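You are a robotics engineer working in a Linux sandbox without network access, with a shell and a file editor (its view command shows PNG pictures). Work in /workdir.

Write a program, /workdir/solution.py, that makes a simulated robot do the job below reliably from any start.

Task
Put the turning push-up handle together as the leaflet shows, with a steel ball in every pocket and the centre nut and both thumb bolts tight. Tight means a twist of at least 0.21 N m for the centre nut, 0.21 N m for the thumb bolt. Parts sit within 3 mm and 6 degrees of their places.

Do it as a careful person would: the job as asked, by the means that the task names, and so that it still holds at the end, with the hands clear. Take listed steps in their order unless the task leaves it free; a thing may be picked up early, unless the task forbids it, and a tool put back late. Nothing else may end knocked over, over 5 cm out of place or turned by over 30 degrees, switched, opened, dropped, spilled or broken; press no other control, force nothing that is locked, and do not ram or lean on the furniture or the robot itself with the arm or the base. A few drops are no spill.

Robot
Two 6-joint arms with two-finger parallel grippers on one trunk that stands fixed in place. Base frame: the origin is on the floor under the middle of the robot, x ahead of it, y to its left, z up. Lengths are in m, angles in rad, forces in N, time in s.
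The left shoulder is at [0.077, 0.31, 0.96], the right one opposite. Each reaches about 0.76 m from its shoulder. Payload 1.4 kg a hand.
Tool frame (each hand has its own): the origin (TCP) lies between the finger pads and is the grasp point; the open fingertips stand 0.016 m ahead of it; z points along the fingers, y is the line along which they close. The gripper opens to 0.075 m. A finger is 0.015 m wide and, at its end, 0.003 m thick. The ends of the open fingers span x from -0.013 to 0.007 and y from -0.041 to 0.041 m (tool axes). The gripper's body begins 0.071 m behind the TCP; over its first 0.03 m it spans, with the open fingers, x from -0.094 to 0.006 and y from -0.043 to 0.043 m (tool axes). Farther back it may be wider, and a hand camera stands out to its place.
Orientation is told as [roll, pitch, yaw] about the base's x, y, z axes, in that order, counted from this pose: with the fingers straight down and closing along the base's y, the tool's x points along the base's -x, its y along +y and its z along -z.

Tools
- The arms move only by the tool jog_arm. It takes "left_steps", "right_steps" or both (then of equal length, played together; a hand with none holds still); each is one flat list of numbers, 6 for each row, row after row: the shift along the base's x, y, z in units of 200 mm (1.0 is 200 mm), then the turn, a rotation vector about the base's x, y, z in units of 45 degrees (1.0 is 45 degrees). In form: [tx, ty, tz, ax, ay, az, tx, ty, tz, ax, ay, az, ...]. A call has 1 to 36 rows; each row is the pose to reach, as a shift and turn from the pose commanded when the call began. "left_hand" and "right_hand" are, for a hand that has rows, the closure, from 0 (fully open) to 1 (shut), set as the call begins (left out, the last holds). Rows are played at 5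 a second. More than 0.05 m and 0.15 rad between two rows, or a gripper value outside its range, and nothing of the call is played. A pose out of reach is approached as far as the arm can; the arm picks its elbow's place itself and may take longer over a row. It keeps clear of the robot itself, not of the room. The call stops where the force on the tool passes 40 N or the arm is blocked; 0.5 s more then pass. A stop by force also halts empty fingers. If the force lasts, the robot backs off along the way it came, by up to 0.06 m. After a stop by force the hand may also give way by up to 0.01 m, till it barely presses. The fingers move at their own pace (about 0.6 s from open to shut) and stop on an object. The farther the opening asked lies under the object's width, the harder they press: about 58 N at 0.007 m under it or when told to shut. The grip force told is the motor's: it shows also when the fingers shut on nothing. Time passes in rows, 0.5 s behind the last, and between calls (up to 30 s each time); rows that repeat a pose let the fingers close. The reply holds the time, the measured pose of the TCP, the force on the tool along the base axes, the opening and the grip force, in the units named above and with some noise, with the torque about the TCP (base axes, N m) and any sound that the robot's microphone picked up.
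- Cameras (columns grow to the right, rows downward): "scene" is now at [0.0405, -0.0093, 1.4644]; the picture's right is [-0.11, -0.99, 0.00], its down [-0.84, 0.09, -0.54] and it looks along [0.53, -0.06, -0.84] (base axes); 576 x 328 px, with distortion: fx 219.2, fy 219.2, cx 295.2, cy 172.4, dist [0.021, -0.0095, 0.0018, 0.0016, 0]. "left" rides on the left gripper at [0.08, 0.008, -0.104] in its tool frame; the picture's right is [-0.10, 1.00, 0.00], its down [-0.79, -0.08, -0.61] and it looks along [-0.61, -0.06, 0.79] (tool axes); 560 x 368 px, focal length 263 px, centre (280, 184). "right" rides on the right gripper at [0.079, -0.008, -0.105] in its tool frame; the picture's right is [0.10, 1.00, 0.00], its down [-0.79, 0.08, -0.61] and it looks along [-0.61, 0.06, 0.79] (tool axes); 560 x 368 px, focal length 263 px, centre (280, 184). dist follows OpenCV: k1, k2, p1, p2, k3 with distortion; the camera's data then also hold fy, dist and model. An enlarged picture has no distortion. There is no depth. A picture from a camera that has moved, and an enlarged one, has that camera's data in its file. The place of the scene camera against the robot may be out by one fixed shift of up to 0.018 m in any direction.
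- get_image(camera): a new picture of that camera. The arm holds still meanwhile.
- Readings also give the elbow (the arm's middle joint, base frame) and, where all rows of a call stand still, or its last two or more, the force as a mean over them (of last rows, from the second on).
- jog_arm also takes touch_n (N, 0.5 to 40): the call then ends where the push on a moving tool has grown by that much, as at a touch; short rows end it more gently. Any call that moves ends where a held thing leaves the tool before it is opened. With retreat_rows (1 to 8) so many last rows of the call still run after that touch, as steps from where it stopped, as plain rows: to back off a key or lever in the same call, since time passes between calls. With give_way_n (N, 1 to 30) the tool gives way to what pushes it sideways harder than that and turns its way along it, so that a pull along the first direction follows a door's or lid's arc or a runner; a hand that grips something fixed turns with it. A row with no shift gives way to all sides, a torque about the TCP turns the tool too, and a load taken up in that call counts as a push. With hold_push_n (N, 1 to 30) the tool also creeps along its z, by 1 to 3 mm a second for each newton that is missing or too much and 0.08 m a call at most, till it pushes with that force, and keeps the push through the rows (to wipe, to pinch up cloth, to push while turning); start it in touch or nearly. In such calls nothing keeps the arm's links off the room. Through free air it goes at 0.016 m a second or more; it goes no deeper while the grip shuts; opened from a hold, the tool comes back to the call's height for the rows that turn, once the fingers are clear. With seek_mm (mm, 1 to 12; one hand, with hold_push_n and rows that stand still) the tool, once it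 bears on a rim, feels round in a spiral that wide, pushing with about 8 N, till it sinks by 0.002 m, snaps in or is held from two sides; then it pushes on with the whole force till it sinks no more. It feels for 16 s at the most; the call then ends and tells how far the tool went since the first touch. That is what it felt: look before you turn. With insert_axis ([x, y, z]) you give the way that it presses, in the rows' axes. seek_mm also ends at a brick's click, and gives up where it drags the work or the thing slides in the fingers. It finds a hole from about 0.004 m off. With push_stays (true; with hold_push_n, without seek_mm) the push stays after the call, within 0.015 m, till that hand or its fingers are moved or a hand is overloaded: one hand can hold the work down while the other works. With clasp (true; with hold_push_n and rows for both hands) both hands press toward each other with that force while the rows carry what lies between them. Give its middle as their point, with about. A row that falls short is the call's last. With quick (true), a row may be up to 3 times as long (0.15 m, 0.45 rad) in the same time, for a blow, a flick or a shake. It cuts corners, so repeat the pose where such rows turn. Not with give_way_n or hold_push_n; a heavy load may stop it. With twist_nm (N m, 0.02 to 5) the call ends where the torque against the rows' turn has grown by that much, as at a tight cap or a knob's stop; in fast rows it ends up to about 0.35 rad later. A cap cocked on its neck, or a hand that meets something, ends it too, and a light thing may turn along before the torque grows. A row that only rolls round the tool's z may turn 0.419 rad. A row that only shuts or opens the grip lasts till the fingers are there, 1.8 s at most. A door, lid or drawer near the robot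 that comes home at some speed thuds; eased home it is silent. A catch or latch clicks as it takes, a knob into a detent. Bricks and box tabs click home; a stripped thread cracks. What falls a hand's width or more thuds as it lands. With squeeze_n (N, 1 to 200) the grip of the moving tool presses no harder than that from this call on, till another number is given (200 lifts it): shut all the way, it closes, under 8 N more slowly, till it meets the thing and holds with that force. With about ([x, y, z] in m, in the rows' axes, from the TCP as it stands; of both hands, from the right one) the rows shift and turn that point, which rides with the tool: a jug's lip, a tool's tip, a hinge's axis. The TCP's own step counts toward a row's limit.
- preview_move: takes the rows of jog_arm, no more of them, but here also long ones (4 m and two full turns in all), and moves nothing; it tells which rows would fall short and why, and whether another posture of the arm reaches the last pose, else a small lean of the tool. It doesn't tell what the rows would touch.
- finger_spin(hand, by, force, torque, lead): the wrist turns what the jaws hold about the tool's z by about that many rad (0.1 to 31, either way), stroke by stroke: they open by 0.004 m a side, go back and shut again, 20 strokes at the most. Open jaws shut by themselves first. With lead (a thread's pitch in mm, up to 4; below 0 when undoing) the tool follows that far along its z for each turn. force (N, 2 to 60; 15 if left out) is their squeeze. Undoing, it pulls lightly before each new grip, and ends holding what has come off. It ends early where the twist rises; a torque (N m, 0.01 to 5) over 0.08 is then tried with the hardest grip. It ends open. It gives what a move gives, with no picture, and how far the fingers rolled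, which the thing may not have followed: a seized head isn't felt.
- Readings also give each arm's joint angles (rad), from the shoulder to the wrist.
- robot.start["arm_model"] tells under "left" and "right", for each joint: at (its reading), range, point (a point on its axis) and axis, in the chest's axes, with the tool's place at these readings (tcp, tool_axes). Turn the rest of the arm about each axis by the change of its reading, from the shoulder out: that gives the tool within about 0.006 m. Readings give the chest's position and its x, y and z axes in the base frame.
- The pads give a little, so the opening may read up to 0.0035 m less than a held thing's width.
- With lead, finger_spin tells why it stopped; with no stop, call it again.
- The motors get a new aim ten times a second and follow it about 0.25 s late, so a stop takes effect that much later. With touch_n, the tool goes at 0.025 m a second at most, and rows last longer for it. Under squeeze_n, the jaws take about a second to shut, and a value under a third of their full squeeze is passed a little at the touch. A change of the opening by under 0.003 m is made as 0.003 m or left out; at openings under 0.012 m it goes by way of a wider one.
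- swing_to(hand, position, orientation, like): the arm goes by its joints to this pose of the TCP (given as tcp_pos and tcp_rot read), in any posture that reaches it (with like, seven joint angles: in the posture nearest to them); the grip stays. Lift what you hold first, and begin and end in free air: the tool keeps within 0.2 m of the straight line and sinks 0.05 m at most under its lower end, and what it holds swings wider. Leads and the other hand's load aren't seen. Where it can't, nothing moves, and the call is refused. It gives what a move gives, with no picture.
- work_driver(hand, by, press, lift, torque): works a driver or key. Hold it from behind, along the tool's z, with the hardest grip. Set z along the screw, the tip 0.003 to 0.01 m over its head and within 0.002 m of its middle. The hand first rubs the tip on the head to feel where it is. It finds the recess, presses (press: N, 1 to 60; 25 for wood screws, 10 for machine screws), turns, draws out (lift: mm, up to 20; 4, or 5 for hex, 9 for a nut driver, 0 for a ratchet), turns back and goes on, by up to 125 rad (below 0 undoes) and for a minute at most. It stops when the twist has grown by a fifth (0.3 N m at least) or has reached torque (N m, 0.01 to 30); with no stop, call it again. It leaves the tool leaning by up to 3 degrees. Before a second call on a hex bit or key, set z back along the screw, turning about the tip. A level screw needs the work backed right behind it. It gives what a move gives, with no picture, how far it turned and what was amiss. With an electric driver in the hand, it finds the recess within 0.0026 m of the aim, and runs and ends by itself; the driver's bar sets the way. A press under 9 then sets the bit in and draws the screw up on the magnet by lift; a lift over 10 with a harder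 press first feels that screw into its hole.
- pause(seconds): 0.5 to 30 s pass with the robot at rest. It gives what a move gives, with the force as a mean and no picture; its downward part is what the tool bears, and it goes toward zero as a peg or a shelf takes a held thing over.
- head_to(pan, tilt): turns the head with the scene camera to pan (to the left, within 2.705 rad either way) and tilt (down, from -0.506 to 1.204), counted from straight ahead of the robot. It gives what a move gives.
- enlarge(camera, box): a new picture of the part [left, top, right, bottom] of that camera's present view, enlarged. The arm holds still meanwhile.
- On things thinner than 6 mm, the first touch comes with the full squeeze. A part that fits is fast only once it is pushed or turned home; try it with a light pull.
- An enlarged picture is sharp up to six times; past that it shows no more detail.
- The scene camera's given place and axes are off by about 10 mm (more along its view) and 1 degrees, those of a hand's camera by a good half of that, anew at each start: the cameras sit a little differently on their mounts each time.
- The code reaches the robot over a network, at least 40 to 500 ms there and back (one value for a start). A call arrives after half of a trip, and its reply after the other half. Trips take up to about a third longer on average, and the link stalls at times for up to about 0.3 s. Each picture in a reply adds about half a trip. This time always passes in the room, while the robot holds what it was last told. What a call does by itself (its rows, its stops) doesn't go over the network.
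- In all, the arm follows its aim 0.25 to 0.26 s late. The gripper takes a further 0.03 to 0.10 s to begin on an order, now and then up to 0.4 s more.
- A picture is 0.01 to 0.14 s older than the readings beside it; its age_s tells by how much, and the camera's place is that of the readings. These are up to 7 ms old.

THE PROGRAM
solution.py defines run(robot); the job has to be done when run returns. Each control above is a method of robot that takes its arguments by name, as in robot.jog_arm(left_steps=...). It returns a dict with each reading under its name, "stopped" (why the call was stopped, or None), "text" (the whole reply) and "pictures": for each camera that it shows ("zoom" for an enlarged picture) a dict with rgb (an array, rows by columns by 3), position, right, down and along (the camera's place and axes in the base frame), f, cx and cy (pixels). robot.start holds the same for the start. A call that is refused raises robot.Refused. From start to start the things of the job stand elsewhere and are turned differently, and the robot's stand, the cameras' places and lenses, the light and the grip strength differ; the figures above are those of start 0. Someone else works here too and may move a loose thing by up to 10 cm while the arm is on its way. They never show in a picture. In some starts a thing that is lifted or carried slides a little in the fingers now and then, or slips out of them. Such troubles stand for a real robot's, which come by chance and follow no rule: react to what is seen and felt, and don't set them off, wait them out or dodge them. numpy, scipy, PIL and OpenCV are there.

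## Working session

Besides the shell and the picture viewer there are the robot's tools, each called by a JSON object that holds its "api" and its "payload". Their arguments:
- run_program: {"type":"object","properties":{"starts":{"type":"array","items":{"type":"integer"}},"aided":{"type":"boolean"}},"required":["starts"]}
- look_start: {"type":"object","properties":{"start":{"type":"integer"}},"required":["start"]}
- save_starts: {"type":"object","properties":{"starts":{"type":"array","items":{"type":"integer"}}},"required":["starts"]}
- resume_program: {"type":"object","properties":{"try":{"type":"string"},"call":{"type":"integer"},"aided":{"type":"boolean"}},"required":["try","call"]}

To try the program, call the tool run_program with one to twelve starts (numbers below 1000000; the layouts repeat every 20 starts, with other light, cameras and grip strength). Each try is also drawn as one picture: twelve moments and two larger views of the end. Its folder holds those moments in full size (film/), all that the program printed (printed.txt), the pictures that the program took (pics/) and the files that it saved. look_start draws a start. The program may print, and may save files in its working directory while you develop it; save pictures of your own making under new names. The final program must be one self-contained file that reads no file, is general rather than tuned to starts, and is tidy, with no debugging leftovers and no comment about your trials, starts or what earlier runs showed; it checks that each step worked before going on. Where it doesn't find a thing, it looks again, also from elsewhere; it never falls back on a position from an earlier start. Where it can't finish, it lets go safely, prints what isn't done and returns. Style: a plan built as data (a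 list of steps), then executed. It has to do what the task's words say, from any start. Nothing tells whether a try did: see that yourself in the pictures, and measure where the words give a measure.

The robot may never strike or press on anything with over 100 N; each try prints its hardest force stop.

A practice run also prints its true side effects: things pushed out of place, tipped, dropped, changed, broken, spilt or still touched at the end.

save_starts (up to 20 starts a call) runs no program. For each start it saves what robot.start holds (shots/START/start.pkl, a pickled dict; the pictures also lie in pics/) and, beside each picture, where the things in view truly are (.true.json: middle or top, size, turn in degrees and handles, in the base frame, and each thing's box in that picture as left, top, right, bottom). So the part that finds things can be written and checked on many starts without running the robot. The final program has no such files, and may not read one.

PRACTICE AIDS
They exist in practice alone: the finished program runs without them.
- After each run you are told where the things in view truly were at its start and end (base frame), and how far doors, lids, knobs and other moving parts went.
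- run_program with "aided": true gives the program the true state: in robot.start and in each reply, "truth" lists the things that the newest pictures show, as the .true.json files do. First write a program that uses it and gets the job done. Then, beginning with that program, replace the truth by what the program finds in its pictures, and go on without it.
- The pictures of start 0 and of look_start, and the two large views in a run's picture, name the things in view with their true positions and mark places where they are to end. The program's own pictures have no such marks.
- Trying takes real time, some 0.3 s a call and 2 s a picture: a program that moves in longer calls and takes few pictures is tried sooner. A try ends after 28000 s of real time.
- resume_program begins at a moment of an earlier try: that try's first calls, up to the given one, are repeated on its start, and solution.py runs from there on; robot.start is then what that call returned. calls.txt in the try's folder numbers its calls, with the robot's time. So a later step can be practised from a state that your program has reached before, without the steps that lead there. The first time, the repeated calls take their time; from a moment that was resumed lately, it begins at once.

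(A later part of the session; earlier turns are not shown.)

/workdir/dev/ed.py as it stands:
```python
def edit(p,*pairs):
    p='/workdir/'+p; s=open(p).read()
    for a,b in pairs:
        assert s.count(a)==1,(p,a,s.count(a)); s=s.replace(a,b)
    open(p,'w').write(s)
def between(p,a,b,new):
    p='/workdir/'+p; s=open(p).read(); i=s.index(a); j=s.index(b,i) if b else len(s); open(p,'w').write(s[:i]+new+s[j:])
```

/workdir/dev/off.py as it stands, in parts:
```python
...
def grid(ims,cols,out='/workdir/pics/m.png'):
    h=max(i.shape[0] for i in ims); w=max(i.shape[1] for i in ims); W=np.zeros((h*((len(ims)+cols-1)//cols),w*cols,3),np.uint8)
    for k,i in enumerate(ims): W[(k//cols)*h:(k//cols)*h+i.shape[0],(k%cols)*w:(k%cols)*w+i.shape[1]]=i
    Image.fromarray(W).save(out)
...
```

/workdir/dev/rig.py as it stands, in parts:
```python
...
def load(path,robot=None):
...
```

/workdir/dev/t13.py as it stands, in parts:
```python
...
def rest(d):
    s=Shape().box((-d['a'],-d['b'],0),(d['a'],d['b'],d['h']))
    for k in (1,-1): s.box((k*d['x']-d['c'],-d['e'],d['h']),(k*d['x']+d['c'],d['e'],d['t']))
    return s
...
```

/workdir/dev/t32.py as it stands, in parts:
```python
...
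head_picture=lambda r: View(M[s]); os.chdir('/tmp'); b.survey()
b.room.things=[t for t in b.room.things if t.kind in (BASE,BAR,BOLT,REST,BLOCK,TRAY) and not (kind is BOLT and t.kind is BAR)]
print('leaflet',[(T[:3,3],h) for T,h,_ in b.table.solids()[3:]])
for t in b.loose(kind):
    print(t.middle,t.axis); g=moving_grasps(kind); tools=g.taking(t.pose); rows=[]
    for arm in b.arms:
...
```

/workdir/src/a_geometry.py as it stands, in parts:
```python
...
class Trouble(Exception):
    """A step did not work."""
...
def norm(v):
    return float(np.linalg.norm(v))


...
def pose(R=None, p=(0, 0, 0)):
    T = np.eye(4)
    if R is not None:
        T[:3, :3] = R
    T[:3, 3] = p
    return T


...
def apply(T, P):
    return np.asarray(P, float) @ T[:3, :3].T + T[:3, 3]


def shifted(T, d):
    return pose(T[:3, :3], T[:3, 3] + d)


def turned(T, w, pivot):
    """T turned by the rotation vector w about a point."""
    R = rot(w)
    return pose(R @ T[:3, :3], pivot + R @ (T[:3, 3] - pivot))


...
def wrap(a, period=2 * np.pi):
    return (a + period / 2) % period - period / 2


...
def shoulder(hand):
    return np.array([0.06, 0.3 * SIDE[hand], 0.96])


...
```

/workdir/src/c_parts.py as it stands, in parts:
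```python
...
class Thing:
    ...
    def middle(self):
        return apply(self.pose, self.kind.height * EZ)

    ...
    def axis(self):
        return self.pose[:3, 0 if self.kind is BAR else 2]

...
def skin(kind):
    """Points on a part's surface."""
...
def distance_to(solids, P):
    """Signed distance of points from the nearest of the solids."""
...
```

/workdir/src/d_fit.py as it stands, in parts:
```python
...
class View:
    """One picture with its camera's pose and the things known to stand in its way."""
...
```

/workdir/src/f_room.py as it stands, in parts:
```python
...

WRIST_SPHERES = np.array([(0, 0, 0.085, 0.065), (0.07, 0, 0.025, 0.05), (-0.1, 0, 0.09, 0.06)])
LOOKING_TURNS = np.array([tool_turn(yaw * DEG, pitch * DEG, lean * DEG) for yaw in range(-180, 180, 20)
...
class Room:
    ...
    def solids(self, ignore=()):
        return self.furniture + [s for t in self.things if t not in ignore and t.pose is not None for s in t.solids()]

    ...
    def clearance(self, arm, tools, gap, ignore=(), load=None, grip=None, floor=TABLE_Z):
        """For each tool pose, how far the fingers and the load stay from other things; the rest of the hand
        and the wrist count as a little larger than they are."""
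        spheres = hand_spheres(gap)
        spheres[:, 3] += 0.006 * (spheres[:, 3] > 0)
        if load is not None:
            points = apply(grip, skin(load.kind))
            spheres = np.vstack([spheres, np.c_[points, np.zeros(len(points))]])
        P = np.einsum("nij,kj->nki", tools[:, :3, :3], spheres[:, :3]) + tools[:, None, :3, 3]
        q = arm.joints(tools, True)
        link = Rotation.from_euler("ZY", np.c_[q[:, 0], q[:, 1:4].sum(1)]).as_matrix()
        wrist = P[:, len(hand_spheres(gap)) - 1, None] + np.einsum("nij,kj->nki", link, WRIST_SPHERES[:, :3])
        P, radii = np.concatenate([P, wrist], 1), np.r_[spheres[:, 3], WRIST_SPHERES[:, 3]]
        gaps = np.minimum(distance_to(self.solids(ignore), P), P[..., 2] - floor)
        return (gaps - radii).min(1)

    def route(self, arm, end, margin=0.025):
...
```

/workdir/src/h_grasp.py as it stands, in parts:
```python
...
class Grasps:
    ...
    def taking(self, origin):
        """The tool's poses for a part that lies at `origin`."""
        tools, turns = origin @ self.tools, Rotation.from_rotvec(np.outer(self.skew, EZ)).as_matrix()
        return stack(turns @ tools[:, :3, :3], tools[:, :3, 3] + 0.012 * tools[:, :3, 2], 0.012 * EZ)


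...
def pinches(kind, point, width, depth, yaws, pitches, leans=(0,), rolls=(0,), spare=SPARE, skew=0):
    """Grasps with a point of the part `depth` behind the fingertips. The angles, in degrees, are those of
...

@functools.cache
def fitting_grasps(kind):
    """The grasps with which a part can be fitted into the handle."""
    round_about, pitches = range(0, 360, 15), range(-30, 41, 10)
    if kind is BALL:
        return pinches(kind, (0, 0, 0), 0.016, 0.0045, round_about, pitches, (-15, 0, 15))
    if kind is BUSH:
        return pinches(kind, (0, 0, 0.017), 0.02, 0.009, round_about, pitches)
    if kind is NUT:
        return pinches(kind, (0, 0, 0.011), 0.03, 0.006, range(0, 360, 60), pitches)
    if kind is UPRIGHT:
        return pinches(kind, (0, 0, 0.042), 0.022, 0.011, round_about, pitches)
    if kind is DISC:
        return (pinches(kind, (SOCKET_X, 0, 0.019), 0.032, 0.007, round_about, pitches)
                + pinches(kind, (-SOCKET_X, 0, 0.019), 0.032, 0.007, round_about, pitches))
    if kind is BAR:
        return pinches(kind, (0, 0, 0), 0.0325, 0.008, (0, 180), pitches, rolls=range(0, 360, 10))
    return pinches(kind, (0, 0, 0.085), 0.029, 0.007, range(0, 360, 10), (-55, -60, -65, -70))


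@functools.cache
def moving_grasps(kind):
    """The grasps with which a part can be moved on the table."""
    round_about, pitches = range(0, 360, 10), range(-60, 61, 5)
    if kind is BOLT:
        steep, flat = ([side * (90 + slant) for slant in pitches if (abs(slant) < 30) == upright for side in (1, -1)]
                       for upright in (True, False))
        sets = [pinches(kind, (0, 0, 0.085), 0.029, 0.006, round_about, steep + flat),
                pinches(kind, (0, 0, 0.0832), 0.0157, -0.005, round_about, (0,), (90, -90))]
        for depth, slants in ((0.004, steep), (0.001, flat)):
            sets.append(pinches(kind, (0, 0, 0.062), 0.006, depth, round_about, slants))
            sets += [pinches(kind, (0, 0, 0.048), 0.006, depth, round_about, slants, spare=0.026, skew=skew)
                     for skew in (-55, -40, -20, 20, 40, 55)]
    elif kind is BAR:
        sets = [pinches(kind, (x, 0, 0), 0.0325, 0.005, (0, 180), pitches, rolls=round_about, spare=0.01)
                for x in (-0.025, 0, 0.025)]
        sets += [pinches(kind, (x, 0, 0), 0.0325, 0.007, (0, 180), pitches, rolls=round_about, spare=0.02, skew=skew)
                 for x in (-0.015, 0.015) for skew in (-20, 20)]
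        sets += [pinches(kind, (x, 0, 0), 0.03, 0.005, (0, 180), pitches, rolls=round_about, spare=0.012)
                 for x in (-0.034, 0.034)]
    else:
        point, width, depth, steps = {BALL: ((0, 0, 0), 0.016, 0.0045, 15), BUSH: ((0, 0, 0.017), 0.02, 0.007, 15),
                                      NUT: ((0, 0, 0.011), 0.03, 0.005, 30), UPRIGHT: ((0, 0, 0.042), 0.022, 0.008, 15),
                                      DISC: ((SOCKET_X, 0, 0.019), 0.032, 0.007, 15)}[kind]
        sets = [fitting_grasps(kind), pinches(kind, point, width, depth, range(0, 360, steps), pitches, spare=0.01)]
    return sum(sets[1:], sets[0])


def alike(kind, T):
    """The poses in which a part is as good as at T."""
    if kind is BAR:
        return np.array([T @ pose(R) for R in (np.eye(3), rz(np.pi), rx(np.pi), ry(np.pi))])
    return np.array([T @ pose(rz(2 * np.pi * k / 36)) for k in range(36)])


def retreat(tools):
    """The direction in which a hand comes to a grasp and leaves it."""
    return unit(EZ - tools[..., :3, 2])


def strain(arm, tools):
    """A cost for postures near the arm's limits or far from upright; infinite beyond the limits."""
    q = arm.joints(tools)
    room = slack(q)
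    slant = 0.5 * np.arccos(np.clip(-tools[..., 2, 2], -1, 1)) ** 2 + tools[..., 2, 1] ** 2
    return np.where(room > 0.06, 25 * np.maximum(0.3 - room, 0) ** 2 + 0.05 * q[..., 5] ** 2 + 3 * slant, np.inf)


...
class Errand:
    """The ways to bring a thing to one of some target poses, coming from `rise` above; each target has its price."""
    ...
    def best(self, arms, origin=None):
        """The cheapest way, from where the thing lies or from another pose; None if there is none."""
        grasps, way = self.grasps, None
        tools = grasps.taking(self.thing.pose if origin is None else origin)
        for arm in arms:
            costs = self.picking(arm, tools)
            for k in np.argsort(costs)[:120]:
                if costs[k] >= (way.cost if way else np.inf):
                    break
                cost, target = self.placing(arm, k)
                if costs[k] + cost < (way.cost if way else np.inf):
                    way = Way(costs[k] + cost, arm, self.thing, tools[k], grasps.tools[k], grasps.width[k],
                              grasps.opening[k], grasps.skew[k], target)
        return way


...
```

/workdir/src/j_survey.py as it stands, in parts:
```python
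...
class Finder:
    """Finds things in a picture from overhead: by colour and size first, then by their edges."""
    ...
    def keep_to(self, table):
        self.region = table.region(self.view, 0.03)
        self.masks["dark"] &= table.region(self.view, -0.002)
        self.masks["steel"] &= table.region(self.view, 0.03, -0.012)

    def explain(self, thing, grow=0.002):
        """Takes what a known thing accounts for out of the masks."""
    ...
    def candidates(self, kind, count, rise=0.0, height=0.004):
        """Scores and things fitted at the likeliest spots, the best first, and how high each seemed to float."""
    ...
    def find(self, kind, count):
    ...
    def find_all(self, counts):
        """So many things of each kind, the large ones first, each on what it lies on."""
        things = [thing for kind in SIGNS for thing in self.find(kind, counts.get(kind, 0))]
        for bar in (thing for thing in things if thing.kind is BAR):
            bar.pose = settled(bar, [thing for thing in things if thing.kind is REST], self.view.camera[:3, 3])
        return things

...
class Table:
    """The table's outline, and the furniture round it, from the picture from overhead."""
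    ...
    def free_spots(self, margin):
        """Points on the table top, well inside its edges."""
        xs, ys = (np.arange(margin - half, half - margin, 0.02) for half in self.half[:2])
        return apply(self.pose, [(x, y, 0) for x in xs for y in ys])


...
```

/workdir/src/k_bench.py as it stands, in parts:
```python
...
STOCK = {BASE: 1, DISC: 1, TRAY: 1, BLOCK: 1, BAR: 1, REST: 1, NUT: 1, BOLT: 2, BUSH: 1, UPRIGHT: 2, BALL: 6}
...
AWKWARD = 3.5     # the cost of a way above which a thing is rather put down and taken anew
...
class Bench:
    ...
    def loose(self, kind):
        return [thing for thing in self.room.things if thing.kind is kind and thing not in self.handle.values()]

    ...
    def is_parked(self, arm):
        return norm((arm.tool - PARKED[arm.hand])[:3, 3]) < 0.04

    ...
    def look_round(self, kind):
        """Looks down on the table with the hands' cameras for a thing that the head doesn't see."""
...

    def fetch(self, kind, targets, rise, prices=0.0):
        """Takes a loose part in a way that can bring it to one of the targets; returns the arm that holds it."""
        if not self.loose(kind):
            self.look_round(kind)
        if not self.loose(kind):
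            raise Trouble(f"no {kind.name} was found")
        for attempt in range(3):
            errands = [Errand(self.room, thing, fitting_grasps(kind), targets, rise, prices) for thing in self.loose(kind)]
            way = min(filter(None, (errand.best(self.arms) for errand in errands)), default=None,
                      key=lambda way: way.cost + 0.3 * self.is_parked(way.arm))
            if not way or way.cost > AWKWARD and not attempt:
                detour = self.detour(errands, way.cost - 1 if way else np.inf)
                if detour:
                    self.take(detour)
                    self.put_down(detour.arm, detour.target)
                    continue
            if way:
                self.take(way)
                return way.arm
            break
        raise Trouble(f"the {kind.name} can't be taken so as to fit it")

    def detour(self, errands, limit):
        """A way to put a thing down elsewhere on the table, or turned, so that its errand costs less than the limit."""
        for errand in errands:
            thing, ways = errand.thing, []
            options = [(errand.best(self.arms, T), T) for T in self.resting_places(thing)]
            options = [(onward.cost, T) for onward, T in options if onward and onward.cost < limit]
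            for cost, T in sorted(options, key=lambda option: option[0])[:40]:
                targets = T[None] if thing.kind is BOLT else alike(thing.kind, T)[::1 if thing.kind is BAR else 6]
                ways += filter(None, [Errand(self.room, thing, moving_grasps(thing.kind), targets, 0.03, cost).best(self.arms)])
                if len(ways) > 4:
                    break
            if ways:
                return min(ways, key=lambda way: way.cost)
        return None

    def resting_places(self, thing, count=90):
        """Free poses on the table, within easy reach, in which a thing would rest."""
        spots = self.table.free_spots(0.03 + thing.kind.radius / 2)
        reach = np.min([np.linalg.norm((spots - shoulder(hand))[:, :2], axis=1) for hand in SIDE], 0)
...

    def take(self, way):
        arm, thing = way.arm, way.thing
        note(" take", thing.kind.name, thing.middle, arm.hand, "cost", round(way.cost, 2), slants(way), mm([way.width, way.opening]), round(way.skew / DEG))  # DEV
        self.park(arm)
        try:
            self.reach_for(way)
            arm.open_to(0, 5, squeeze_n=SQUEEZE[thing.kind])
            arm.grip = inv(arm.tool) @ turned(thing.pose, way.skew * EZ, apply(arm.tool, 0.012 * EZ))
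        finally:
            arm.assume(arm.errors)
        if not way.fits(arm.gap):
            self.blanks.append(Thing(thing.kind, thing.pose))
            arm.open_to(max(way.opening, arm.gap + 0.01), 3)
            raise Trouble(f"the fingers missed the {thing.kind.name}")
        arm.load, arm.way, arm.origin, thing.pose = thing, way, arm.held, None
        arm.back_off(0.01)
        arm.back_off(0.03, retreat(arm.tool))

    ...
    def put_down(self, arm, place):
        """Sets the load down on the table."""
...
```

```bash
cd /workdir; for a in "2 bolt" "5 bolt" "13 bolt" "11 bar"; do echo == $a; python dev/t32.py $a 2>&1 | grep -v survey | cut -c1-220; done; cat > /tmp/v.py <<'EOF'
exec(open('/workdir/dev/off.py').read())
M=pickle.load(open('dev/maps.pkl','rb'))
grid([cv2.resize(M[s]['rgb'][60:800,250:1550],None,fx=.55,fy=.55,interpolation=cv2.INTER_AREA) for s in (2,3,5,11,13,19)],2)
EOF
python /tmp/v.py
```

```text
== 2 bolt
leaflet [(array([0.748, 0.253, 0.879]), array([0.017, 0.212, 0.16 ])), (array([0.743, 0.253, 0.741]), array([0.075, 0.212, 0.002]))]
[ 0.751 -0.059  0.749] [-0.966  0.223  0.13 ]
   right 0.8 0.04 open 0.043 skew 0 z [ 0.802 -0.061 -0.594] [('floor', 0.8, [0.007, -0.024, 0.016])]
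   right -2.8 0.2 open 0.043 skew 0 z [ 0.824  0.019 -0.566] [('floor', -2.8, [0.007, -0.024, 0.016])]
[ 0.517 -0.331  0.749] [0.937 0.325 0.131]
   right 10.6 0.35 open 0.03 skew 0 z [ 0.11   0.083 -0.991] []
   right 6.8 0.76 open 0.02 skew 0 z [ 0.563  0.234 -0.792] []
   right 6.5 0.8 open 0.02 skew 0 z [ 0.627  0.254 -0.736] []
   right 6.3 0.44 open 0.03 skew 0 z [ 0.166 -0.082 -0.983] []
   right 6.0 0.2 open 0.032 skew 55 z [-0.14  -0.358 -0.923] []
== 5 bolt
leaflet [(array([0.67 , 0.284, 0.879]), array([0.017, 0.214, 0.16 ])), (array([0.665, 0.284, 0.742]), array([0.075, 0.214, 0.002]))]
[ 0.667 -0.095  0.749] [-0.447  0.885  0.133]
   right 12.2 0.28 open 0.03 skew 0 z [ 0.536  0.384 -0.752] []
   right 10.8 0.45 open 0.03 skew 0 z [ 0.652  0.424 -0.628] []
   right 5.0 0.2 open 0.032 skew 55 z [ 0.668 -0.089 -0.739] []
   right 4.7 0.14 open 0.032 skew 40 z [ 0.679 -0.284 -0.677] []
   right 2.7 0.26 open 0.02 skew 0 z [ 0.573 -0.155 -0.805] []
[0.684 0.01  0.749] [-0.111  0.985  0.135]
   right -3.0 0.11 open 0.032 skew -40 z [ 0.602  0.483 -0.636] [('rest3', -3.0, [0.083, 0.0, -0.121]), ('floor', -0.7, [0.007, 0.019, 0.016])]
   right -3.1 0.13 open 0.032 skew -40 z [ 0.687  0.344 -0.64 ] [('floor', -3.1, [0.007, 0.019, 0.016])]
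   left -3.2 0.14 open 0.032 skew 55 z [ 0.781 -0.12  -0.613] [('base0', 1.7, [0.083, 0.0, -0.121]), ('floor', -3.2, [0.007, -0.019, 0.016])]
   left -3.4 0.09 open 0.032 skew -55 z [ 0.783  0.214 -0.584] [('furn3', -3.2, [-0.094, 0.042, -0.058]), ('floor', -3.4, [0.007, 0.019, 0.016])]
   left -5.5 0.25 open 0.03 skew 0 z [ 0.833  0.166 -0.527] [('furn3', -2.6, [0.007, 0.037, -0.045]), ('floor', -5.5, [0.083, 0.0, -0.121])]
== 13 bolt
leaflet [(array([0.721, 0.163, 0.879]), array([0.017, 0.213, 0.16 ])), (array([0.716, 0.163, 0.741]), array([0.075, 0.213, 0.002]))]
[ 0.451 -0.37   0.749] [0.378 0.915 0.141]
   right 17.4 0.53 open 0.03 skew 0 z [ 0.067  0.125 -0.99 ] []
   right 16.6 0.35 open 0.03 skew 0 z [-0.095  0.19  -0.977] []
   right 8.8 0.58 open 0.043 skew 0 z [-0.    -0.035 -0.999] []
   right 8.8 0.27 open 0.043 skew 0 z [-0.    -0.035 -0.999] []
   right 8.7 0.13 open 0.02 skew 0 z [-0.131 -0.349 -0.928] []
[ 0.67  -0.153  0.749] [ 0.239 -0.963  0.128]
   right -5.1 0.07 open 0.032 skew -55 z [ 0.539 -0.048 -0.841] [('block2', -5.1, [0.007, 0.016, -0.01]), ('floor', -3.9, [0.007, 0.019, 0.016])]
   right -6.3 0.31 open 0.03 skew 0 z [ 0.634  0.055 -0.772] [('block2', -6.3, [0.007, 0.027, -0.021])]
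   right -8.6 0.23 open 0.032 skew -55 z [ 0.578  0.026 -0.816] [('block2', -8.6, [0.007, 0.016, -0.021]), ('floor', -1.8, [0.007, 0.019, 0.016])]
   right -10.5 0.19 open 0.02 skew 0 z [ 0.27   0.558 -0.785] [('block2', -10.5, [-0.028, 0.018, -0.01])]
   right -10.8 0.23 open 0.02 skew 0 z [ 0.31   0.488 -0.816] [('block2', -10.8, [-0.028, 0.018, -0.01])]
== 11 bar
leaflet [(array([0.781, 0.233, 0.879]), array([0.017, 0.212, 0.16 ])), (array([0.776, 0.233, 0.741]), array([0.075, 0.212, 0.002]))]
[ 0.765 -0.215  0.756] [ 0.774  0.634 -0.   ]
   right -1.2 0.19 open 0.042 skew 0 z [ 0.706  0.254 -0.661] [('block2', -1.2, [0.077, 0.0, -0.107]), ('floor', 1.2, [0.007, 0.024, 0.016])]
   right -1.9 0.14 open 0.042 skew 0 z [ 0.668  0.393 -0.632] [('block2', 0.6, [0.055, 0.0, -0.125]), ('bolt5', -1.9, [0.077, 0.0, -0.107])]
   right -5.5 0.07 open 0.042 skew 0 z [ 0.668  0.393 -0.632] [('block2', -3.6, [0.055, 0.0, -0.125]), ('bolt5', -5.5, [0.077, 0.0, -0.107])]
   right -5.9 0.07 open 0.053 skew 20 z [ 0.665  0.353 -0.658] [('bolt5', 1.3, [0.083, 0.0, -0.121]), ('floor', -5.9, [0.007, 0.029, 0.016])]
   right -6.8 0.13 open 0.042 skew 0 z [ 0.706  0.254 -0.661] [('block2', -6.8, [0.077, 0.0, -0.107]), ('floor', 1.1, [0.007, 0.024, 0.016])]
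```

View /workdir/pics/m.png

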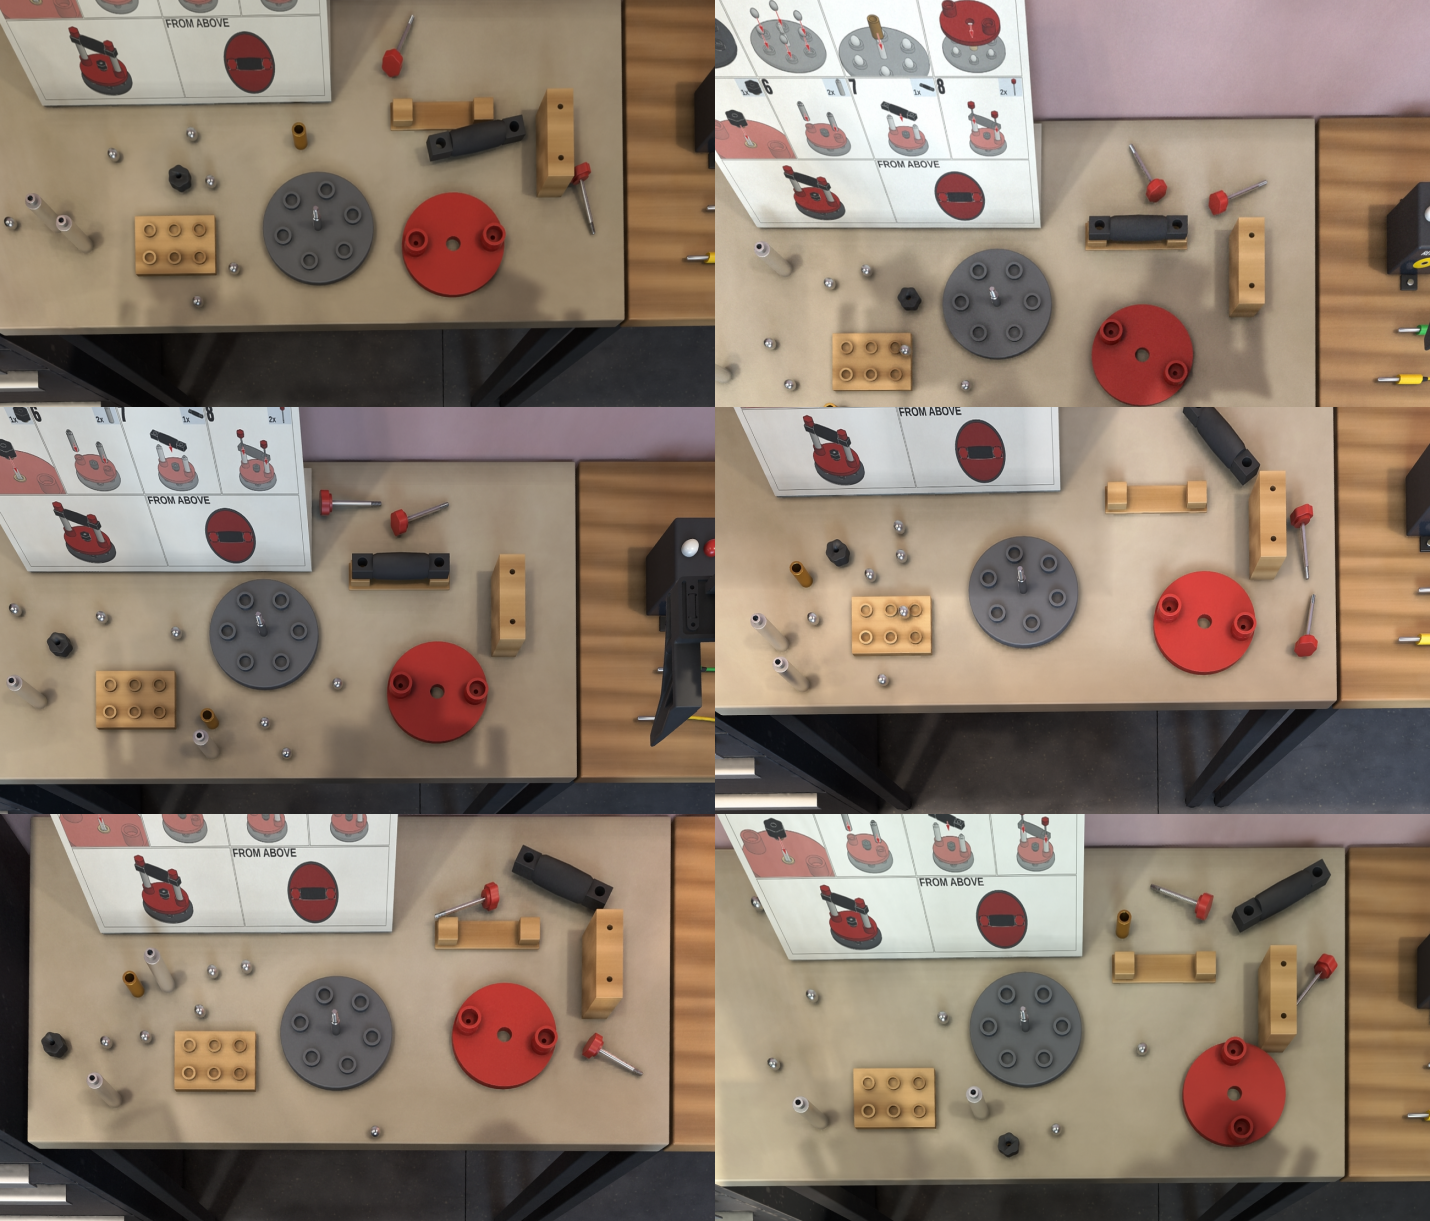

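```bash
cd /workdir; cat > /tmp/e2.py <<'EOF'
exec(open('/workdir/dev/ed.py').read())
edit('src/f_room.py',
 ('''        spheres[:, 3] += 0.006 * (spheres[:, 3] > 0)
''',''),
 ('''        gaps = np.minimum(distance_to(self.solids(ignore), P), P[..., 2] - floor)
        return (gaps - radii).min(1)
''','''        gaps = np.minimum(distance_to(self.solids(ignore), P), P[..., 2] - floor) - radii
        return np.where(radii > 0, np.maximum(gaps - 0.006, 0.6 * gaps - 0.0012), gaps).min(1)
'''),
 ("(0, 0, 0.085, 0.065), (0.07, 0, 0.025, 0.05), (-0.1, 0, 0.09, 0.06)","(0, 0, 0.085, 0.06), (0.07, 0, 0.025, 0.045), (-0.1, 0, 0.09, 0.055)"))
edit('src/h_grasp.py',
 ("np.where(room > 0.06, 25 * np.maximum(0.3 - room, 0) ** 2 +","np.where(room > 0.04, 30 * np.maximum(0.3 - room, 0) ** 2 +"),
 ('''        tools = grasps.taking(self.thing.pose if origin is None else origin)
''','''        tools = grasps.taking(levelled(Thing(self.thing.kind, self.thing.pose if origin is None else origin)))
'''),
 ('''def retreat(tools):''','''def levelled(thing):
    """The pose of a lying thing, rolled a little so that some of its grasps close level."""
    if abs(thing.axis[2]) > 0.5:
        return thing.pose
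    across, step = thing.pose[:3, 1], (10 if thing.kind in (BAR, BOLT) else 30) * DEG
    roll = np.arctan2(-across[2], np.cross(thing.axis, across)[2])
    return turned(thing.pose, wrap(roll, step) * thing.axis, thing.middle)


def retreat(tools):'''),
 ('''                pinches(kind, (0, 0, 0.0832), 0.0157, -0.005, round_about, (0,), (90, -90))]
''','''                pinches(kind, (0, 0, 0.0832), 0.0157, -0.005, round_about, (0,), (90, -90))]
        sets += [pinches(kind, (0, 0, 0.085), 0.029, 0.006, round_about, flat, skew=skew) for skew in (-15, 15)]
'''))
EOF
python /tmp/e2.py; sed -i 's/tools=g.taking(t.pose)/tools=g.taking(levelled(t))/' dev/t32.py; sed -i "s/^b.room.things=\[t for t in b.room.things if t.kind in (BASE,BAR,BOLT,REST,BLOCK,TRAY)/print([(t.kind.name,t.middle[:2]) for t in b.room.things if t.kind in FIXTURES])\nb.room.things=[t for t in b.room.things if (kind is BALL or t.kind in (BASE,BAR,BOLT,REST,BLOCK,TRAY))/" dev/t32.py;  for a in "2 bolt" "5 bolt" "13 bolt" "11 bar"; do echo == $a; python dev/t32.py $a 2>&1 | grep -v "survey\|leaflet" | grep -v " 1[0-9]\.[0-9] 0\|\[\]$" | cut -c1-220; done;  for a in "3 ball" "19 ball"; do echo == $a; python dev/t32.py $a 2>&1 | grep -v "survey" | grep -v " 1[0-9]\.[0-9] 0\|\[\]$" | cut -c1-220; done
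```

```text
== 2 bolt
[('tray', array([0.455, 0.264])), ('block', array([ 0.583, -0.279])), ('rest', array([ 0.646, -0.123]))]
[ 0.751 -0.059  0.749] [-0.966  0.223  0.13 ]
   right -1.4 0.15 open 0.043 skew 0 z [ 0.815 -0.012 -0.579] [('floor', -1.4, [0.007, -0.024, 0.016])]
[ 0.517 -0.331  0.749] [0.937 0.325 0.131]
== 5 bolt
[('tray', array([0.393, 0.328])), ('block', array([ 0.515, -0.217])), ('rest', array([ 0.58 , -0.062]))]
[ 0.667 -0.095  0.749] [-0.447  0.885  0.133]
   left 3.3 0.12 open 0.043 skew 15 z [ 0.528 -0.59  -0.611] [('base0', 1.4, [0.083, 0.0, -0.121])]
[0.684 0.01  0.749] [-0.111  0.985  0.135]
   right -1.0 0.18 open 0.032 skew -55 z [ 0.677  0.434 -0.595] [('rest3', -5.6, [0.083, 0.0, -0.121]), ('floor', 0.2, [0.083, 0.0, -0.121])]
   left -1.2 0.12 open 0.032 skew 55 z [ 0.743 -0.181 -0.645] [('furn3', -5.3, [-0.012, 0.03, -0.088]), ('floor', -1.2, [0.007, -0.019, 0.016])]
   right -1.3 0.15 open 0.032 skew -40 z [ 0.624  0.467 -0.627] [('rest3', -3.6, [0.083, 0.0, -0.121]), ('floor', -1.3, [0.007, 0.019, 0.016])]
   left -3.5 0.16 open 0.032 skew 40 z [ 0.717 -0.238 -0.655] [('furn3', -1.7, [-0.012, 0.03, -0.088]), ('floor', -3.5, [0.007, -0.019, 0.016])]
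   right -4.4 0.15 open 0.043 skew -15 z [ 0.466  0.722 -0.511] [('bolt4', -7.1, [0.077, 0.0, -0.107]), ('floor', -4.4, [0.007, 0.024, 0.016])]
== 13 bolt
[('tray', array([0.448, 0.205])), ('block', array([ 0.631, -0.2  ])), ('rest', array([ 0.586, -0.345]))]
[ 0.451 -0.37   0.749] [0.378 0.915 0.141]
[ 0.67  -0.153  0.749] [ 0.239 -0.963  0.128]
   right -5.1 0.1 open 0.032 skew -55 z [ 0.551 -0.057 -0.833] [('block2', -5.1, [0.007, 0.016, -0.01]), ('floor', -4.2, [0.007, 0.019, 0.016])]
   right -6.8 0.33 open 0.03 skew 0 z [ 0.648  0.06  -0.76 ] [('block2', -6.8, [0.007, 0.027, -0.021])]
   right -8.5 0.25 open 0.032 skew -55 z [ 0.589  0.017 -0.808] [('block2', -8.5, [0.007, 0.016, -0.021]), ('floor', -2.1, [0.007, 0.019, 0.016])]
   right -10.9 0.21 open 0.02 skew 0 z [ 0.282  0.563 -0.777] [('block2', -10.9, [-0.028, 0.018, -0.01])]
   right -11.2 0.26 open 0.02 skew 0 z [ 0.324  0.492 -0.808] [('block2', -11.2, [-0.028, 0.018, -0.01])]
== 11 bar
[('tray', array([0.499, 0.265])), ('block', array([ 0.626, -0.279])), ('rest', array([ 0.688, -0.123]))]
[ 0.765 -0.215  0.756] [ 0.774  0.634 -0.   ]
   right 1.4 0.18 open 0.042 skew 0 z [ 0.7    0.261 -0.665] [('block2', -0.9, [0.077, 0.0, -0.107]), ('floor', 1.4, [0.007, 0.024, 0.016])]
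   right 1.2 0.13 open 0.042 skew 0 z [ 0.663  0.399 -0.633] [('block2', 1.1, [0.055, 0.0, -0.125]), ('bolt5', -2.1, [0.077, 0.0, -0.107])]
   right -1.0 0.04 open 0.042 skew 0 z [ 0.663  0.399 -0.633] [('block2', -3.2, [0.055, 0.0, -0.125]), ('bolt5', -5.6, [0.077, 0.0, -0.107])]
   right -1.5 0.12 open 0.042 skew 0 z [ 0.7    0.261 -0.665] [('block2', -6.5, [0.077, 0.0, -0.107]), ('floor', 1.3, [0.007, 0.024, 0.016])]
   right -5.4 0.2 open 0.053 skew 20 z [ 0.664  0.558 -0.497] [('block2', -12.6, [-0.012, 0.03, -0.088]), ('bolt5', -10.3, [0.083, 0.0, -0.121]), ('floor', -5.4, [0.007, 0.029, 0.016])]
== 3 ball
[('tray', array([0.288, 0.295])), ('block', array([ 0.411, -0.249])), ('rest', array([ 0.478, -0.094]))]
leaflet [(array([0.571, 0.26 , 0.879]), array([0.017, 0.211, 0.16 ])), (array([0.566, 0.26 , 0.741]), array([0.075, 0.211, 0.002]))]
[0.403 0.356 0.748] [0. 0. 1.]
[0.315 0.444 0.748] [0. 0. 1.]
[0.254 0.414 0.748] [0. 0. 1.]
[0.42  0.299 0.748] [-0. -0.  1.]
   right -2.7 0.14 open 0.026 skew 0 z [ 0.579  0.579 -0.574] [('base0', -5.1, [0.083, 0.0, -0.121]), ('floor', -8.6, [0.083, 0.0, -0.121])]
[0.302 0.242 0.756] [0. 0. 1.]
[0.627 0.05  0.748] [-0.  0.  1.]
   right -10.6 0.34 open 0.026 skew 0 z [ 0.579  0.579 -0.574] [('furn0', -5.6, [-0.094, -0.039, -0.058]), ('furn3', -21.7, [-0.076, 0.03, -0.088]), ('furn4', -0.4, [0.007, 0.013, 0.016]), ('bar4', -0.2, [0.083, 0.0, -0.
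   right -10.9 0.33 open 0.026 skew 0 z [ 0.433  0.75  -0.5  ] [('furn0', -7.4, [-0.076, -0.03, -0.088]), ('furn3', -0.6, [-0.076, 0.03, -0.088]), ('furn4', -0.5, [0.007, 0.013, 0.016]), ('bolt7', 0.0, [0.083, 0.0, -0.12
   left -15.1 0.25 open 0.026 skew 0 z [ 0.75   0.433 -0.5  ] [('furn3', -29.1, [-0.076, 0.03, -0.088]), ('furn4', -0.5, [0.007, 0.013, 0.016]), ('bar4', -13.5, [0.083, 0.0, -0.121]), ('rest5', -26.2, [0.083, 0.0, -0.121
   right -15.4 0.1 open 0.03 skew 0 z [ 0.621  0.259 -0.74 ] [('furn0', -15.4, [-0.094, -0.041, -0.058]), ('furn3', -24.4, [-0.012, 0.03, -0.088]), ('furn4', 0.7, [0.007, 0.015, 0.016]), ('floor', -1.8, [0.007, -0.018, 0
   left -16.5 0.19 open 0.026 skew 0 z [ 0.709  0.41  -0.574] [('furn3', -29.3, [-0.076, 0.03, -0.088]), ('furn4', -0.4, [0.007, 0.013, 0.016]), ('bar4', -21.9, [0.083, 0.0, -0.121]), ('rest5', -23.6, [0.083, 0.0, -0.121
== 19 ball
[('tray', array([0.392, 0.254])), ('block', array([ 0.542, -0.285])), ('rest', array([ 0.58 , -0.131]))]
leaflet [(array([0.679, 0.2  , 0.879]), array([0.017, 0.213, 0.16 ])), (array([0.674, 0.2  , 0.741]), array([0.075, 0.213, 0.002]))]
[0.537 0.372 0.748] [0. 0. 1.]
[0.441 0.426 0.748] [0. 0. 1.]
[ 0.46  -0.096  0.748] [ 0. -0.  1.]
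[0.345 0.027 0.748] [0. 0. 1.]
[0.504 0.182 0.748] [0. 0. 1.]
   right 1.6 0.11 open 0.026 skew 0 z [ 0.455  0.455 -0.766] [('floor', 1.6, [0.007, -0.016, 0.016])]
[0.669 0.449 0.748] [0. 0. 1.]
   left -0.6 0.24 open 0.026 skew 0 z [ 0.663 -0.383 -0.643] [('furn3', -0.6, [-0.094, -0.039, -0.058]), ('floor', 1.4, [0.007, 0.016, 0.016])]
   left -1.8 0.27 open 0.03 skew 0 z [ 0.667 -0.089 -0.74 ] [('furn3', 0.6, [-0.044, -0.03, -0.088]), ('floor', -1.8, [0.007, 0.018, 0.016])]
   left -1.8 0.12 open 0.03 skew 0 z [ 0.621 -0.259 -0.74 ] [('floor', -1.8, [0.007, 0.018, 0.016])]
   left -2.7 0.5 open 0.026 skew 0 z [ 0.819 -0.    -0.574] [('furn3', -5.8, [-0.076, -0.03, -0.088]), ('floor', -8.6, [0.083, 0.0, -0.121])]
```

```bash
cd /workdir; cat > /tmp/e3.py <<'EOF'
exec(open('/workdir/dev/ed.py').read())
between('src/h_grasp.py','@functools.cache\ndef moving_grasps','def alike(','''@functools.cache
def moving_grasps(kind):
    """The grasps with which a part can be moved on the table."""
    round_about, pitches = range(0, 360, 10), np.arange(-62.5, 63, 2.5)
    if kind is BOLT:
        steep, flat = ([side * (90 + slant) for slant in pitches if (abs(slant) < 30) == upright for side in (1, -1)]
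                       for upright in (True, False))
        sets = [pinches(kind, (0, 0, 0.085), 0.029, 0.006, round_about, steep + flat),
                pinches(kind, (0, 0, 0.0832), 0.0157, -0.005, round_about, (0,), (90, -90))]
        sets += [pinches(kind, (0, 0, 0.0865), 0.029, 0.003, round_about, flat, skew=skew) for skew in (-15, 0, 15)]
        for depth, slants in ((0.004, steep[::4] + steep[1::4]), (0.001, flat)):
            sets.append(pinches(kind, (0, 0, 0.062), 0.006, depth, round_about, slants))
            sets += [pinches(kind, (0, 0, 0.048), 0.006, depth, round_about, slants, spare=0.026, skew=side * skew)
                     for skew in (20, 35, 45, 55) for side in (1, -1)]
    elif kind is BAR:
        sets = [pinches(kind, (x, 0, 0), width, 0.005, (0, 180), pitches, rolls=round_about, spare=0.011)
                for x, width in ((-0.034, 0.03), (-0.02, 0.032), (0, 0.0325), (0.02, 0.032), (0.034, 0.03))]
        sets += [pinches(kind, (x, 0, 0), 0.032, 0.007, (0, 180), pitches, rolls=round_about, spare=0.02, skew=skew)
                 for x in (-0.025, 0, 0.025) for skew in (-20, 20)]
    else:
        point, width, depth, step = {BALL: ((0, 0, 0), 0.016, 0.004, 5), BUSH: ((0, 0, 0.017), 0.02, 0.007, 10),
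                                     NUT: ((0, 0, 0.011), 0.03, 0.005, 30), UPRIGHT: ((0, 0, 0.042), 0.022, 0.008, 10),
                                     DISC: ((SOCKET_X, 0, 0.019), 0.032, 0.007, 10)}[kind]
        sets = [fitting_grasps(kind), pinches(kind, point, width, depth, range(0, 360, step), pitches, spare=0.01)]
    return sum(sets[1:], sets[0])


''')
edit('src/h_grasp.py',("across, step = thing.pose[:3, 1], (10 if thing.kind in (BAR, BOLT) else 30) * DEG","across = thing.pose[:3, 1]"),("wrap(roll, step)","wrap(roll, 10 * DEG)"))
between('src/k_bench.py','    def fetch(','    def take(','''    def fetch(self, kind, targets, rise, prices=0.0):
        """Takes a loose part in a way that can bring it to one of the targets; returns the arm that holds it."""
        if not self.loose(kind):
            self.look_round(kind)
        if not self.loose(kind):
            self.blanks.clear()
            raise Trouble(f"no {kind.name} was found")
        for attempt in range(4):
            errands = [Errand(self.room, thing, fitting_grasps(kind), targets, rise, prices) for thing in self.loose(kind)]
            way = min(filter(None, (errand.best(self.arms) for errand in errands)), default=None,
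                      key=lambda way: way.cost + 0.3 * self.is_parked(way.arm))
            if way and (way.cost < AWKWARD or attempt):
                detour = None
            else:
                detour = self.detour(errands, way.cost if way else np.inf)
            if not way and not detour and kind in (BUSH, UPRIGHT):
                detour = self.detour([self.errand_to(self.resting_places(thing, 12), thing) for thing in self.loose(kind)
                                      if thing.axis[2] < 0.5], np.inf, fallen=True)
            if not way and not detour:
                break
            self.take(detour or way)
            if not detour:
                return way.arm
            self.put_down(detour.arm, detour.target)
        self.blanks += [Thing(kind, thing.pose) for thing in self.loose(kind)]
        raise Trouble(f"the {kind.name} can't be taken so as to fit it")

    def errand_to(self, places, thing, prices=0.0):
        """The errand of moving a thing to one of some places on the table."""
        turns = [T[None] if thing.kind in (BAR, BOLT) or T[2, 2] < 0.5 else alike(thing.kind, T)[::6] for T in places]
        prices = np.repeat(np.broadcast_to(prices, len(places)), len(turns[0]))
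        return Errand(self.room, thing, moving_grasps(thing.kind), np.concatenate(turns), 0.03, prices)

    def detour(self, errands, limit, fallen=False):
        """A way to put a thing down elsewhere on the table, or turned, from where its errand is easier than the limit."""
        for errand in errands:
            options = [(errand.best(self.arms, T), T) for T in self.resting_places(errand.thing, 90, fallen)]
            options = sorted(((onward.cost, T) for onward, T in options if onward and onward.cost < limit - 1),
                             key=lambda option: option[0])[:40]
            if options:
                costs, places = zip(*options)
                way = self.errand_to(places, errand.thing, costs).best(self.arms)
                if way and way.cost < limit + 1.5:
                    return way
        return None

    def resting_places(self, thing, count, fallen=False):
        """Free poses on the table, within easy reach, in which a thing would rest."""
        spots = self.table.free_spots(0.03 + thing.kind.radius / 2)
        reach = np.min([np.linalg.norm((spots - shoulder(hand))[:, :2], axis=1) for hand in SIDE], 0)
        spots, poses, chance = spots[(reach > 0.2) & (reach < 0.52)], SIGNS[thing.kind][1][fallen][1], self.room.chance
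        solids, places = self.room.solids([thing]), []
        for _ in range(40 * count):
            T = poses[chance.integers(len(poses))]
            T = shifted(T, (chance.choice(spots) - Thing(thing.kind, T).middle) * (1, 1, 0))
            if distance_to(solids, apply(T, skin(thing.kind))).min() > 0.018:
                places.append(T)
            if len(places) == count:
                break
        return places

''')
edit('src/h_grasp.py',('''    return np.array([T @ pose(rz(2''','''    return np.array([T @ pose(rz(2'''))
EOF
python /tmp/e3.py; cat > /tmp/s.py <<'EOF'
exec(open('/workdir/dev/off.py').read())
M=pickle.load(open('dev/maps.pkl','rb'))
for s in map(int,sys.argv[1:]):
    v=View(M[s]); f=Finder(v); f.keep_to(Table(f)); b=f.candidates(BASE,3)[0][1]; f.explain(b); f.find(DISC,1); f.find(TRAY,1)
    print(s,[(k.name,[(round(sc,2),t.middle[:2].round(2).tolist()) for sc,t,_ in f.candidates(k,3)]) for k in (BLOCK,REST)])
    f.log=[]; f.find_all({k:n for k,n in STOCK.items() if k not in (BASE,DISC,TRAY)}); print('    ',[(sc,ok,m[:2].round(2).tolist()) if sc<.45 else sc for n,sc,ok,m in f.log if n=='ball'][:8])
EOF
(python /tmp/s.py 0 1 2 3 4 5 6 7 8 9 > /tmp/o1.txt & python /tmp/s.py 10 11 12 13 14 15 16 17 18 19 >/tmp/o2.txt; wait); cat /tmp/o1.txt /tmp/o2.txt | tr -d "' " | cut -c1-220
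```

```text
0[(block,[(0.54,[0.57,-0.38]),(0.32,[0.64,-0.24]),(0.27,[0.64,-0.2])]),(rest,[(0.7,[0.64,-0.22]),(0.32,[0.59,-0.38]),(0.24,[0.74,-0.51])])]
[0.75,0.67,0.64,0.57,0.57,0.49,(0.28,False,[0.32,-0.42]),(0.27,False,[0.32,-0.45])]
1[(block,[(0.57,[0.5,-0.36]),(0.33,[0.56,-0.18]),(0.31,[0.56,-0.21])]),(rest,[(0.79,[0.56,-0.2]),(0.32,[0.52,-0.38]),(0.24,[0.33,-0.49])])]
[0.6,0.56,0.49,(0.44,True,[0.3,-0.03]),(0.44,True,[0.32,-0.15]),(0.38,True,[0.3,0.2]),(0.33,False,[0.66,-0.14]),(0.28,False,[0.66,-0.14])]
2[(block,[(0.61,[0.58,-0.28]),(0.28,[0.64,-0.1]),(0.19,[0.62,-0.16])]),(rest,[(0.68,[0.64,-0.12]),(0.4,[0.6,-0.3]),(0.25,[0.73,-0.4])])]
[0.74,0.63,0.55,0.53,0.5,(0.41,True,[0.41,0.18]),(0.19,False,[0.77,-0.08]),(0.18,False,[0.61,0.24])]
3[(block,[(0.68,[0.41,-0.24]),(0.22,[0.25,-0.35]),(0.2,[0.56,-0.37])]),(rest,[(0.39,[0.43,-0.26]),(0.26,[0.27,-0.37]),(0.24,[0.56,-0.37])])]
[0.59,0.56,0.51,0.5,0.47,(0.41,True,[0.62,0.05]),(0.38,False,[0.25,0.16]),(0.23,False,[0.6,0.05])]
4[(block,[(0.36,[0.55,-0.3]),(0.32,[0.59,-0.15]),(0.31,[0.59,-0.12])]),(rest,[(0.65,[0.6,-0.14]),(0.38,[0.54,-0.31]),(0.24,[0.7,-0.44])])]
[0.79,0.72,0.68,0.65,0.64,(0.44,True,[0.32,0.22]),(0.22,False,[0.56,0.18]),(0.21,False,[0.39,0.4])]
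5[(block,[(0.66,[0.5,-0.21]),(0.31,[0.53,-0.21]),(0.24,[0.31,-0.32])]),(rest,[(0.4,[0.52,-0.22]),(0.28,[0.34,-0.34]),(0.28,[0.65,-0.34])])]
[0.62,0.58,0.54,0.52,0.52,0.49,(0.44,False,[0.71,0.07]),(0.33,False,[0.7,0.07])]
6[(block,[(0.24,[0.61,-0.29]),(0.23,[0.35,-0.54]),(0.19,[0.61,-0.24])]),(rest,[(0.88,[0.61,-0.27]),(0.33,[0.56,-0.43]),(0.26,[0.37,-0.55])])]
[0.75,0.58,0.57,0.51,(0.41,True,[0.41,-0.22]),(0.38,True,[0.34,-0.04]),(0.2,False,[0.34,-0.04]),(0.19,False,[0.51,0.22])]
7[(block,[(0.72,[0.47,-0.22]),(0.38,[0.54,-0.05]),(0.34,[0.54,-0.08])]),(rest,[(0.8,[0.54,-0.07]),(0.38,[0.49,-0.24]),(0.24,[0.63,-0.35])])]
[0.8,0.71,0.65,0.61,0.55,0.49,(0.41,False,[0.69,0.07]),(0.24,False,[0.68,0.07])]
8[(block,[(0.61,[0.55,-0.23]),(0.33,[0.62,-0.08]),(0.28,[0.62,-0.05])]),(rest,[(0.72,[0.62,-0.07]),(0.56,[0.59,-0.24]),(0.24,[0.71,-0.36])])]
[0.76,0.72,0.69,0.67,0.62,0.49,(0.36,False,[0.78,0.1]),(0.35,False,[0.77,0.1])]
9[(block,[(0.55,[0.52,-0.41]),(0.15,[0.33,-0.51]),(0.12,[0.68,-0.54])]),(rest,[(0.3,[0.54,-0.42]),(0.26,[0.35,-0.54]),(0.25,[0.67,-0.54])])]
[0.59,0.51,0.49,0.46,0.46,(0.38,True,[0.53,0.25]),(0.21,False,[0.5,0.14]),(0.16,False,[0.36,-0.08])]
10[(block,[(0.46,[0.52,-0.41]),(0.38,[0.59,-0.22]),(0.3,[0.59,-0.26])]),(rest,[(0.63,[0.59,-0.25]),(0.32,[0.54,-0.41]),(0.24,[0.7,-0.55])])]
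[0.68,0.66,0.61,0.56,0.51,0.51,(0.19,False,[0.61,-0.39]),(0.18,False,[0.3,0.16])]
11[(block,[(0.66,[0.62,-0.27]),(0.36,[0.67,-0.13]),(0.29,[0.67,-0.1])]),(rest,[(0.65,[0.68,-0.12]),(0.49,[0.63,-0.28]),(0.27,[0.77,-0.4])])]
[0.6,0.56,0.54,0.53,0.49,0.49,(0.19,False,[0.56,0.29]),(0.19,False,[0.59,0.24])]
12[(block,[(0.55,[0.47,-0.43]),(0.29,[0.51,-0.28]),(0.21,[0.54,-0.24])]),(rest,[(0.84,[0.54,-0.27]),(0.3,[0.49,-0.43]),(0.27,[0.62,-0.55])])]
[0.64,0.61,0.57,0.52,0.51,0.5,(0.19,False,[0.48,0.24]),(0.18,False,[0.28,-0.04])]
13[(block,[(0.41,[0.63,-0.2]),(0.41,[0.57,-0.34]),(0.29,[0.63,-0.17])]),(rest,[(0.83,[0.63,-0.19]),(0.37,[0.59,-0.34]),(0.24,[0.72,-0.47])])]
[0.7,0.64,0.6,0.57,0.53,(0.42,True,[0.35,-0.03]),(0.17,False,[0.47,0.36]),(0.16,False,[0.58,0.2])]
14[(block,[(0.71,[0.51,-0.23]),(0.39,[0.53,-0.23]),(0.35,[0.57,-0.09])]),(rest,[(0.63,[0.57,-0.07]),(0.34,[0.53,-0.24]),(0.25,[0.66,-0.35])])]
[0.61,0.6,0.49,0.47,(0.44,True,[0.3,0.11]),(0.4,True,[0.35,0.23]),(0.26,False,[0.71,0.13]),(0.26,False,[0.61,0.13])]
15[(block,[(0.65,[0.54,-0.26]),(0.31,[0.61,-0.09]),(0.3,[0.6,-0.12])]),(rest,[(0.7,[0.61,-0.11]),(0.39,[0.56,-0.26]),(0.26,[0.69,-0.39])])]
[0.71,0.66,0.61,0.59,0.52,0.49,0.48,(0.33,False,[0.7,0.06])]
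16[(block,[(0.59,[0.54,-0.37]),(0.2,[0.61,-0.19]),(0.19,[0.61,-0.23])]),(rest,[(0.72,[0.61,-0.22]),(0.31,[0.56,-0.37]),(0.25,[0.69,-0.49])])]
[0.72,0.56,0.5,0.46,0.45,(0.4,True,[0.37,0.38]),(0.25,False,[0.35,-0.0]),(0.19,False,[0.36,0.38])]
17[(block,[(0.56,[0.5,-0.43]),(0.28,[0.54,-0.27]),(0.27,[0.54,-0.24])]),(rest,[(0.82,[0.56,-0.27]),(0.29,[0.52,-0.43]),(0.23,[0.65,-0.55])])]
[0.62,0.61,0.58,0.55,0.49,(0.42,True,[0.32,-0.25]),(0.18,False,[0.47,0.12]),(0.17,False,[0.37,0.22])]
18[(block,[(0.37,[0.6,-0.13]),(0.36,[0.6,-0.16]),(0.25,[0.58,-0.31])]),(rest,[(0.74,[0.61,-0.15]),(0.42,[0.56,-0.31]),(0.23,[0.7,-0.44])])]
[0.6,0.6,0.56,0.56,0.51,0.49,(0.18,False,[0.45,0.29]),(0.18,False,[0.51,0.33])]
19[(block,[(0.4,[0.55,-0.29]),(0.31,[0.58,-0.14]),(0.29,[0.58,-0.11])]),(rest,[(0.78,[0.59,-0.13]),(0.37,[0.54,-0.31]),(0.23,[0.68,-0.42])])]
[0.61,0.58,0.58,0.56,0.47,(0.4,True,[0.68,0.45]),(0.24,False,[0.72,0.54]),(0.2,False,[0.52,0.19])]
```

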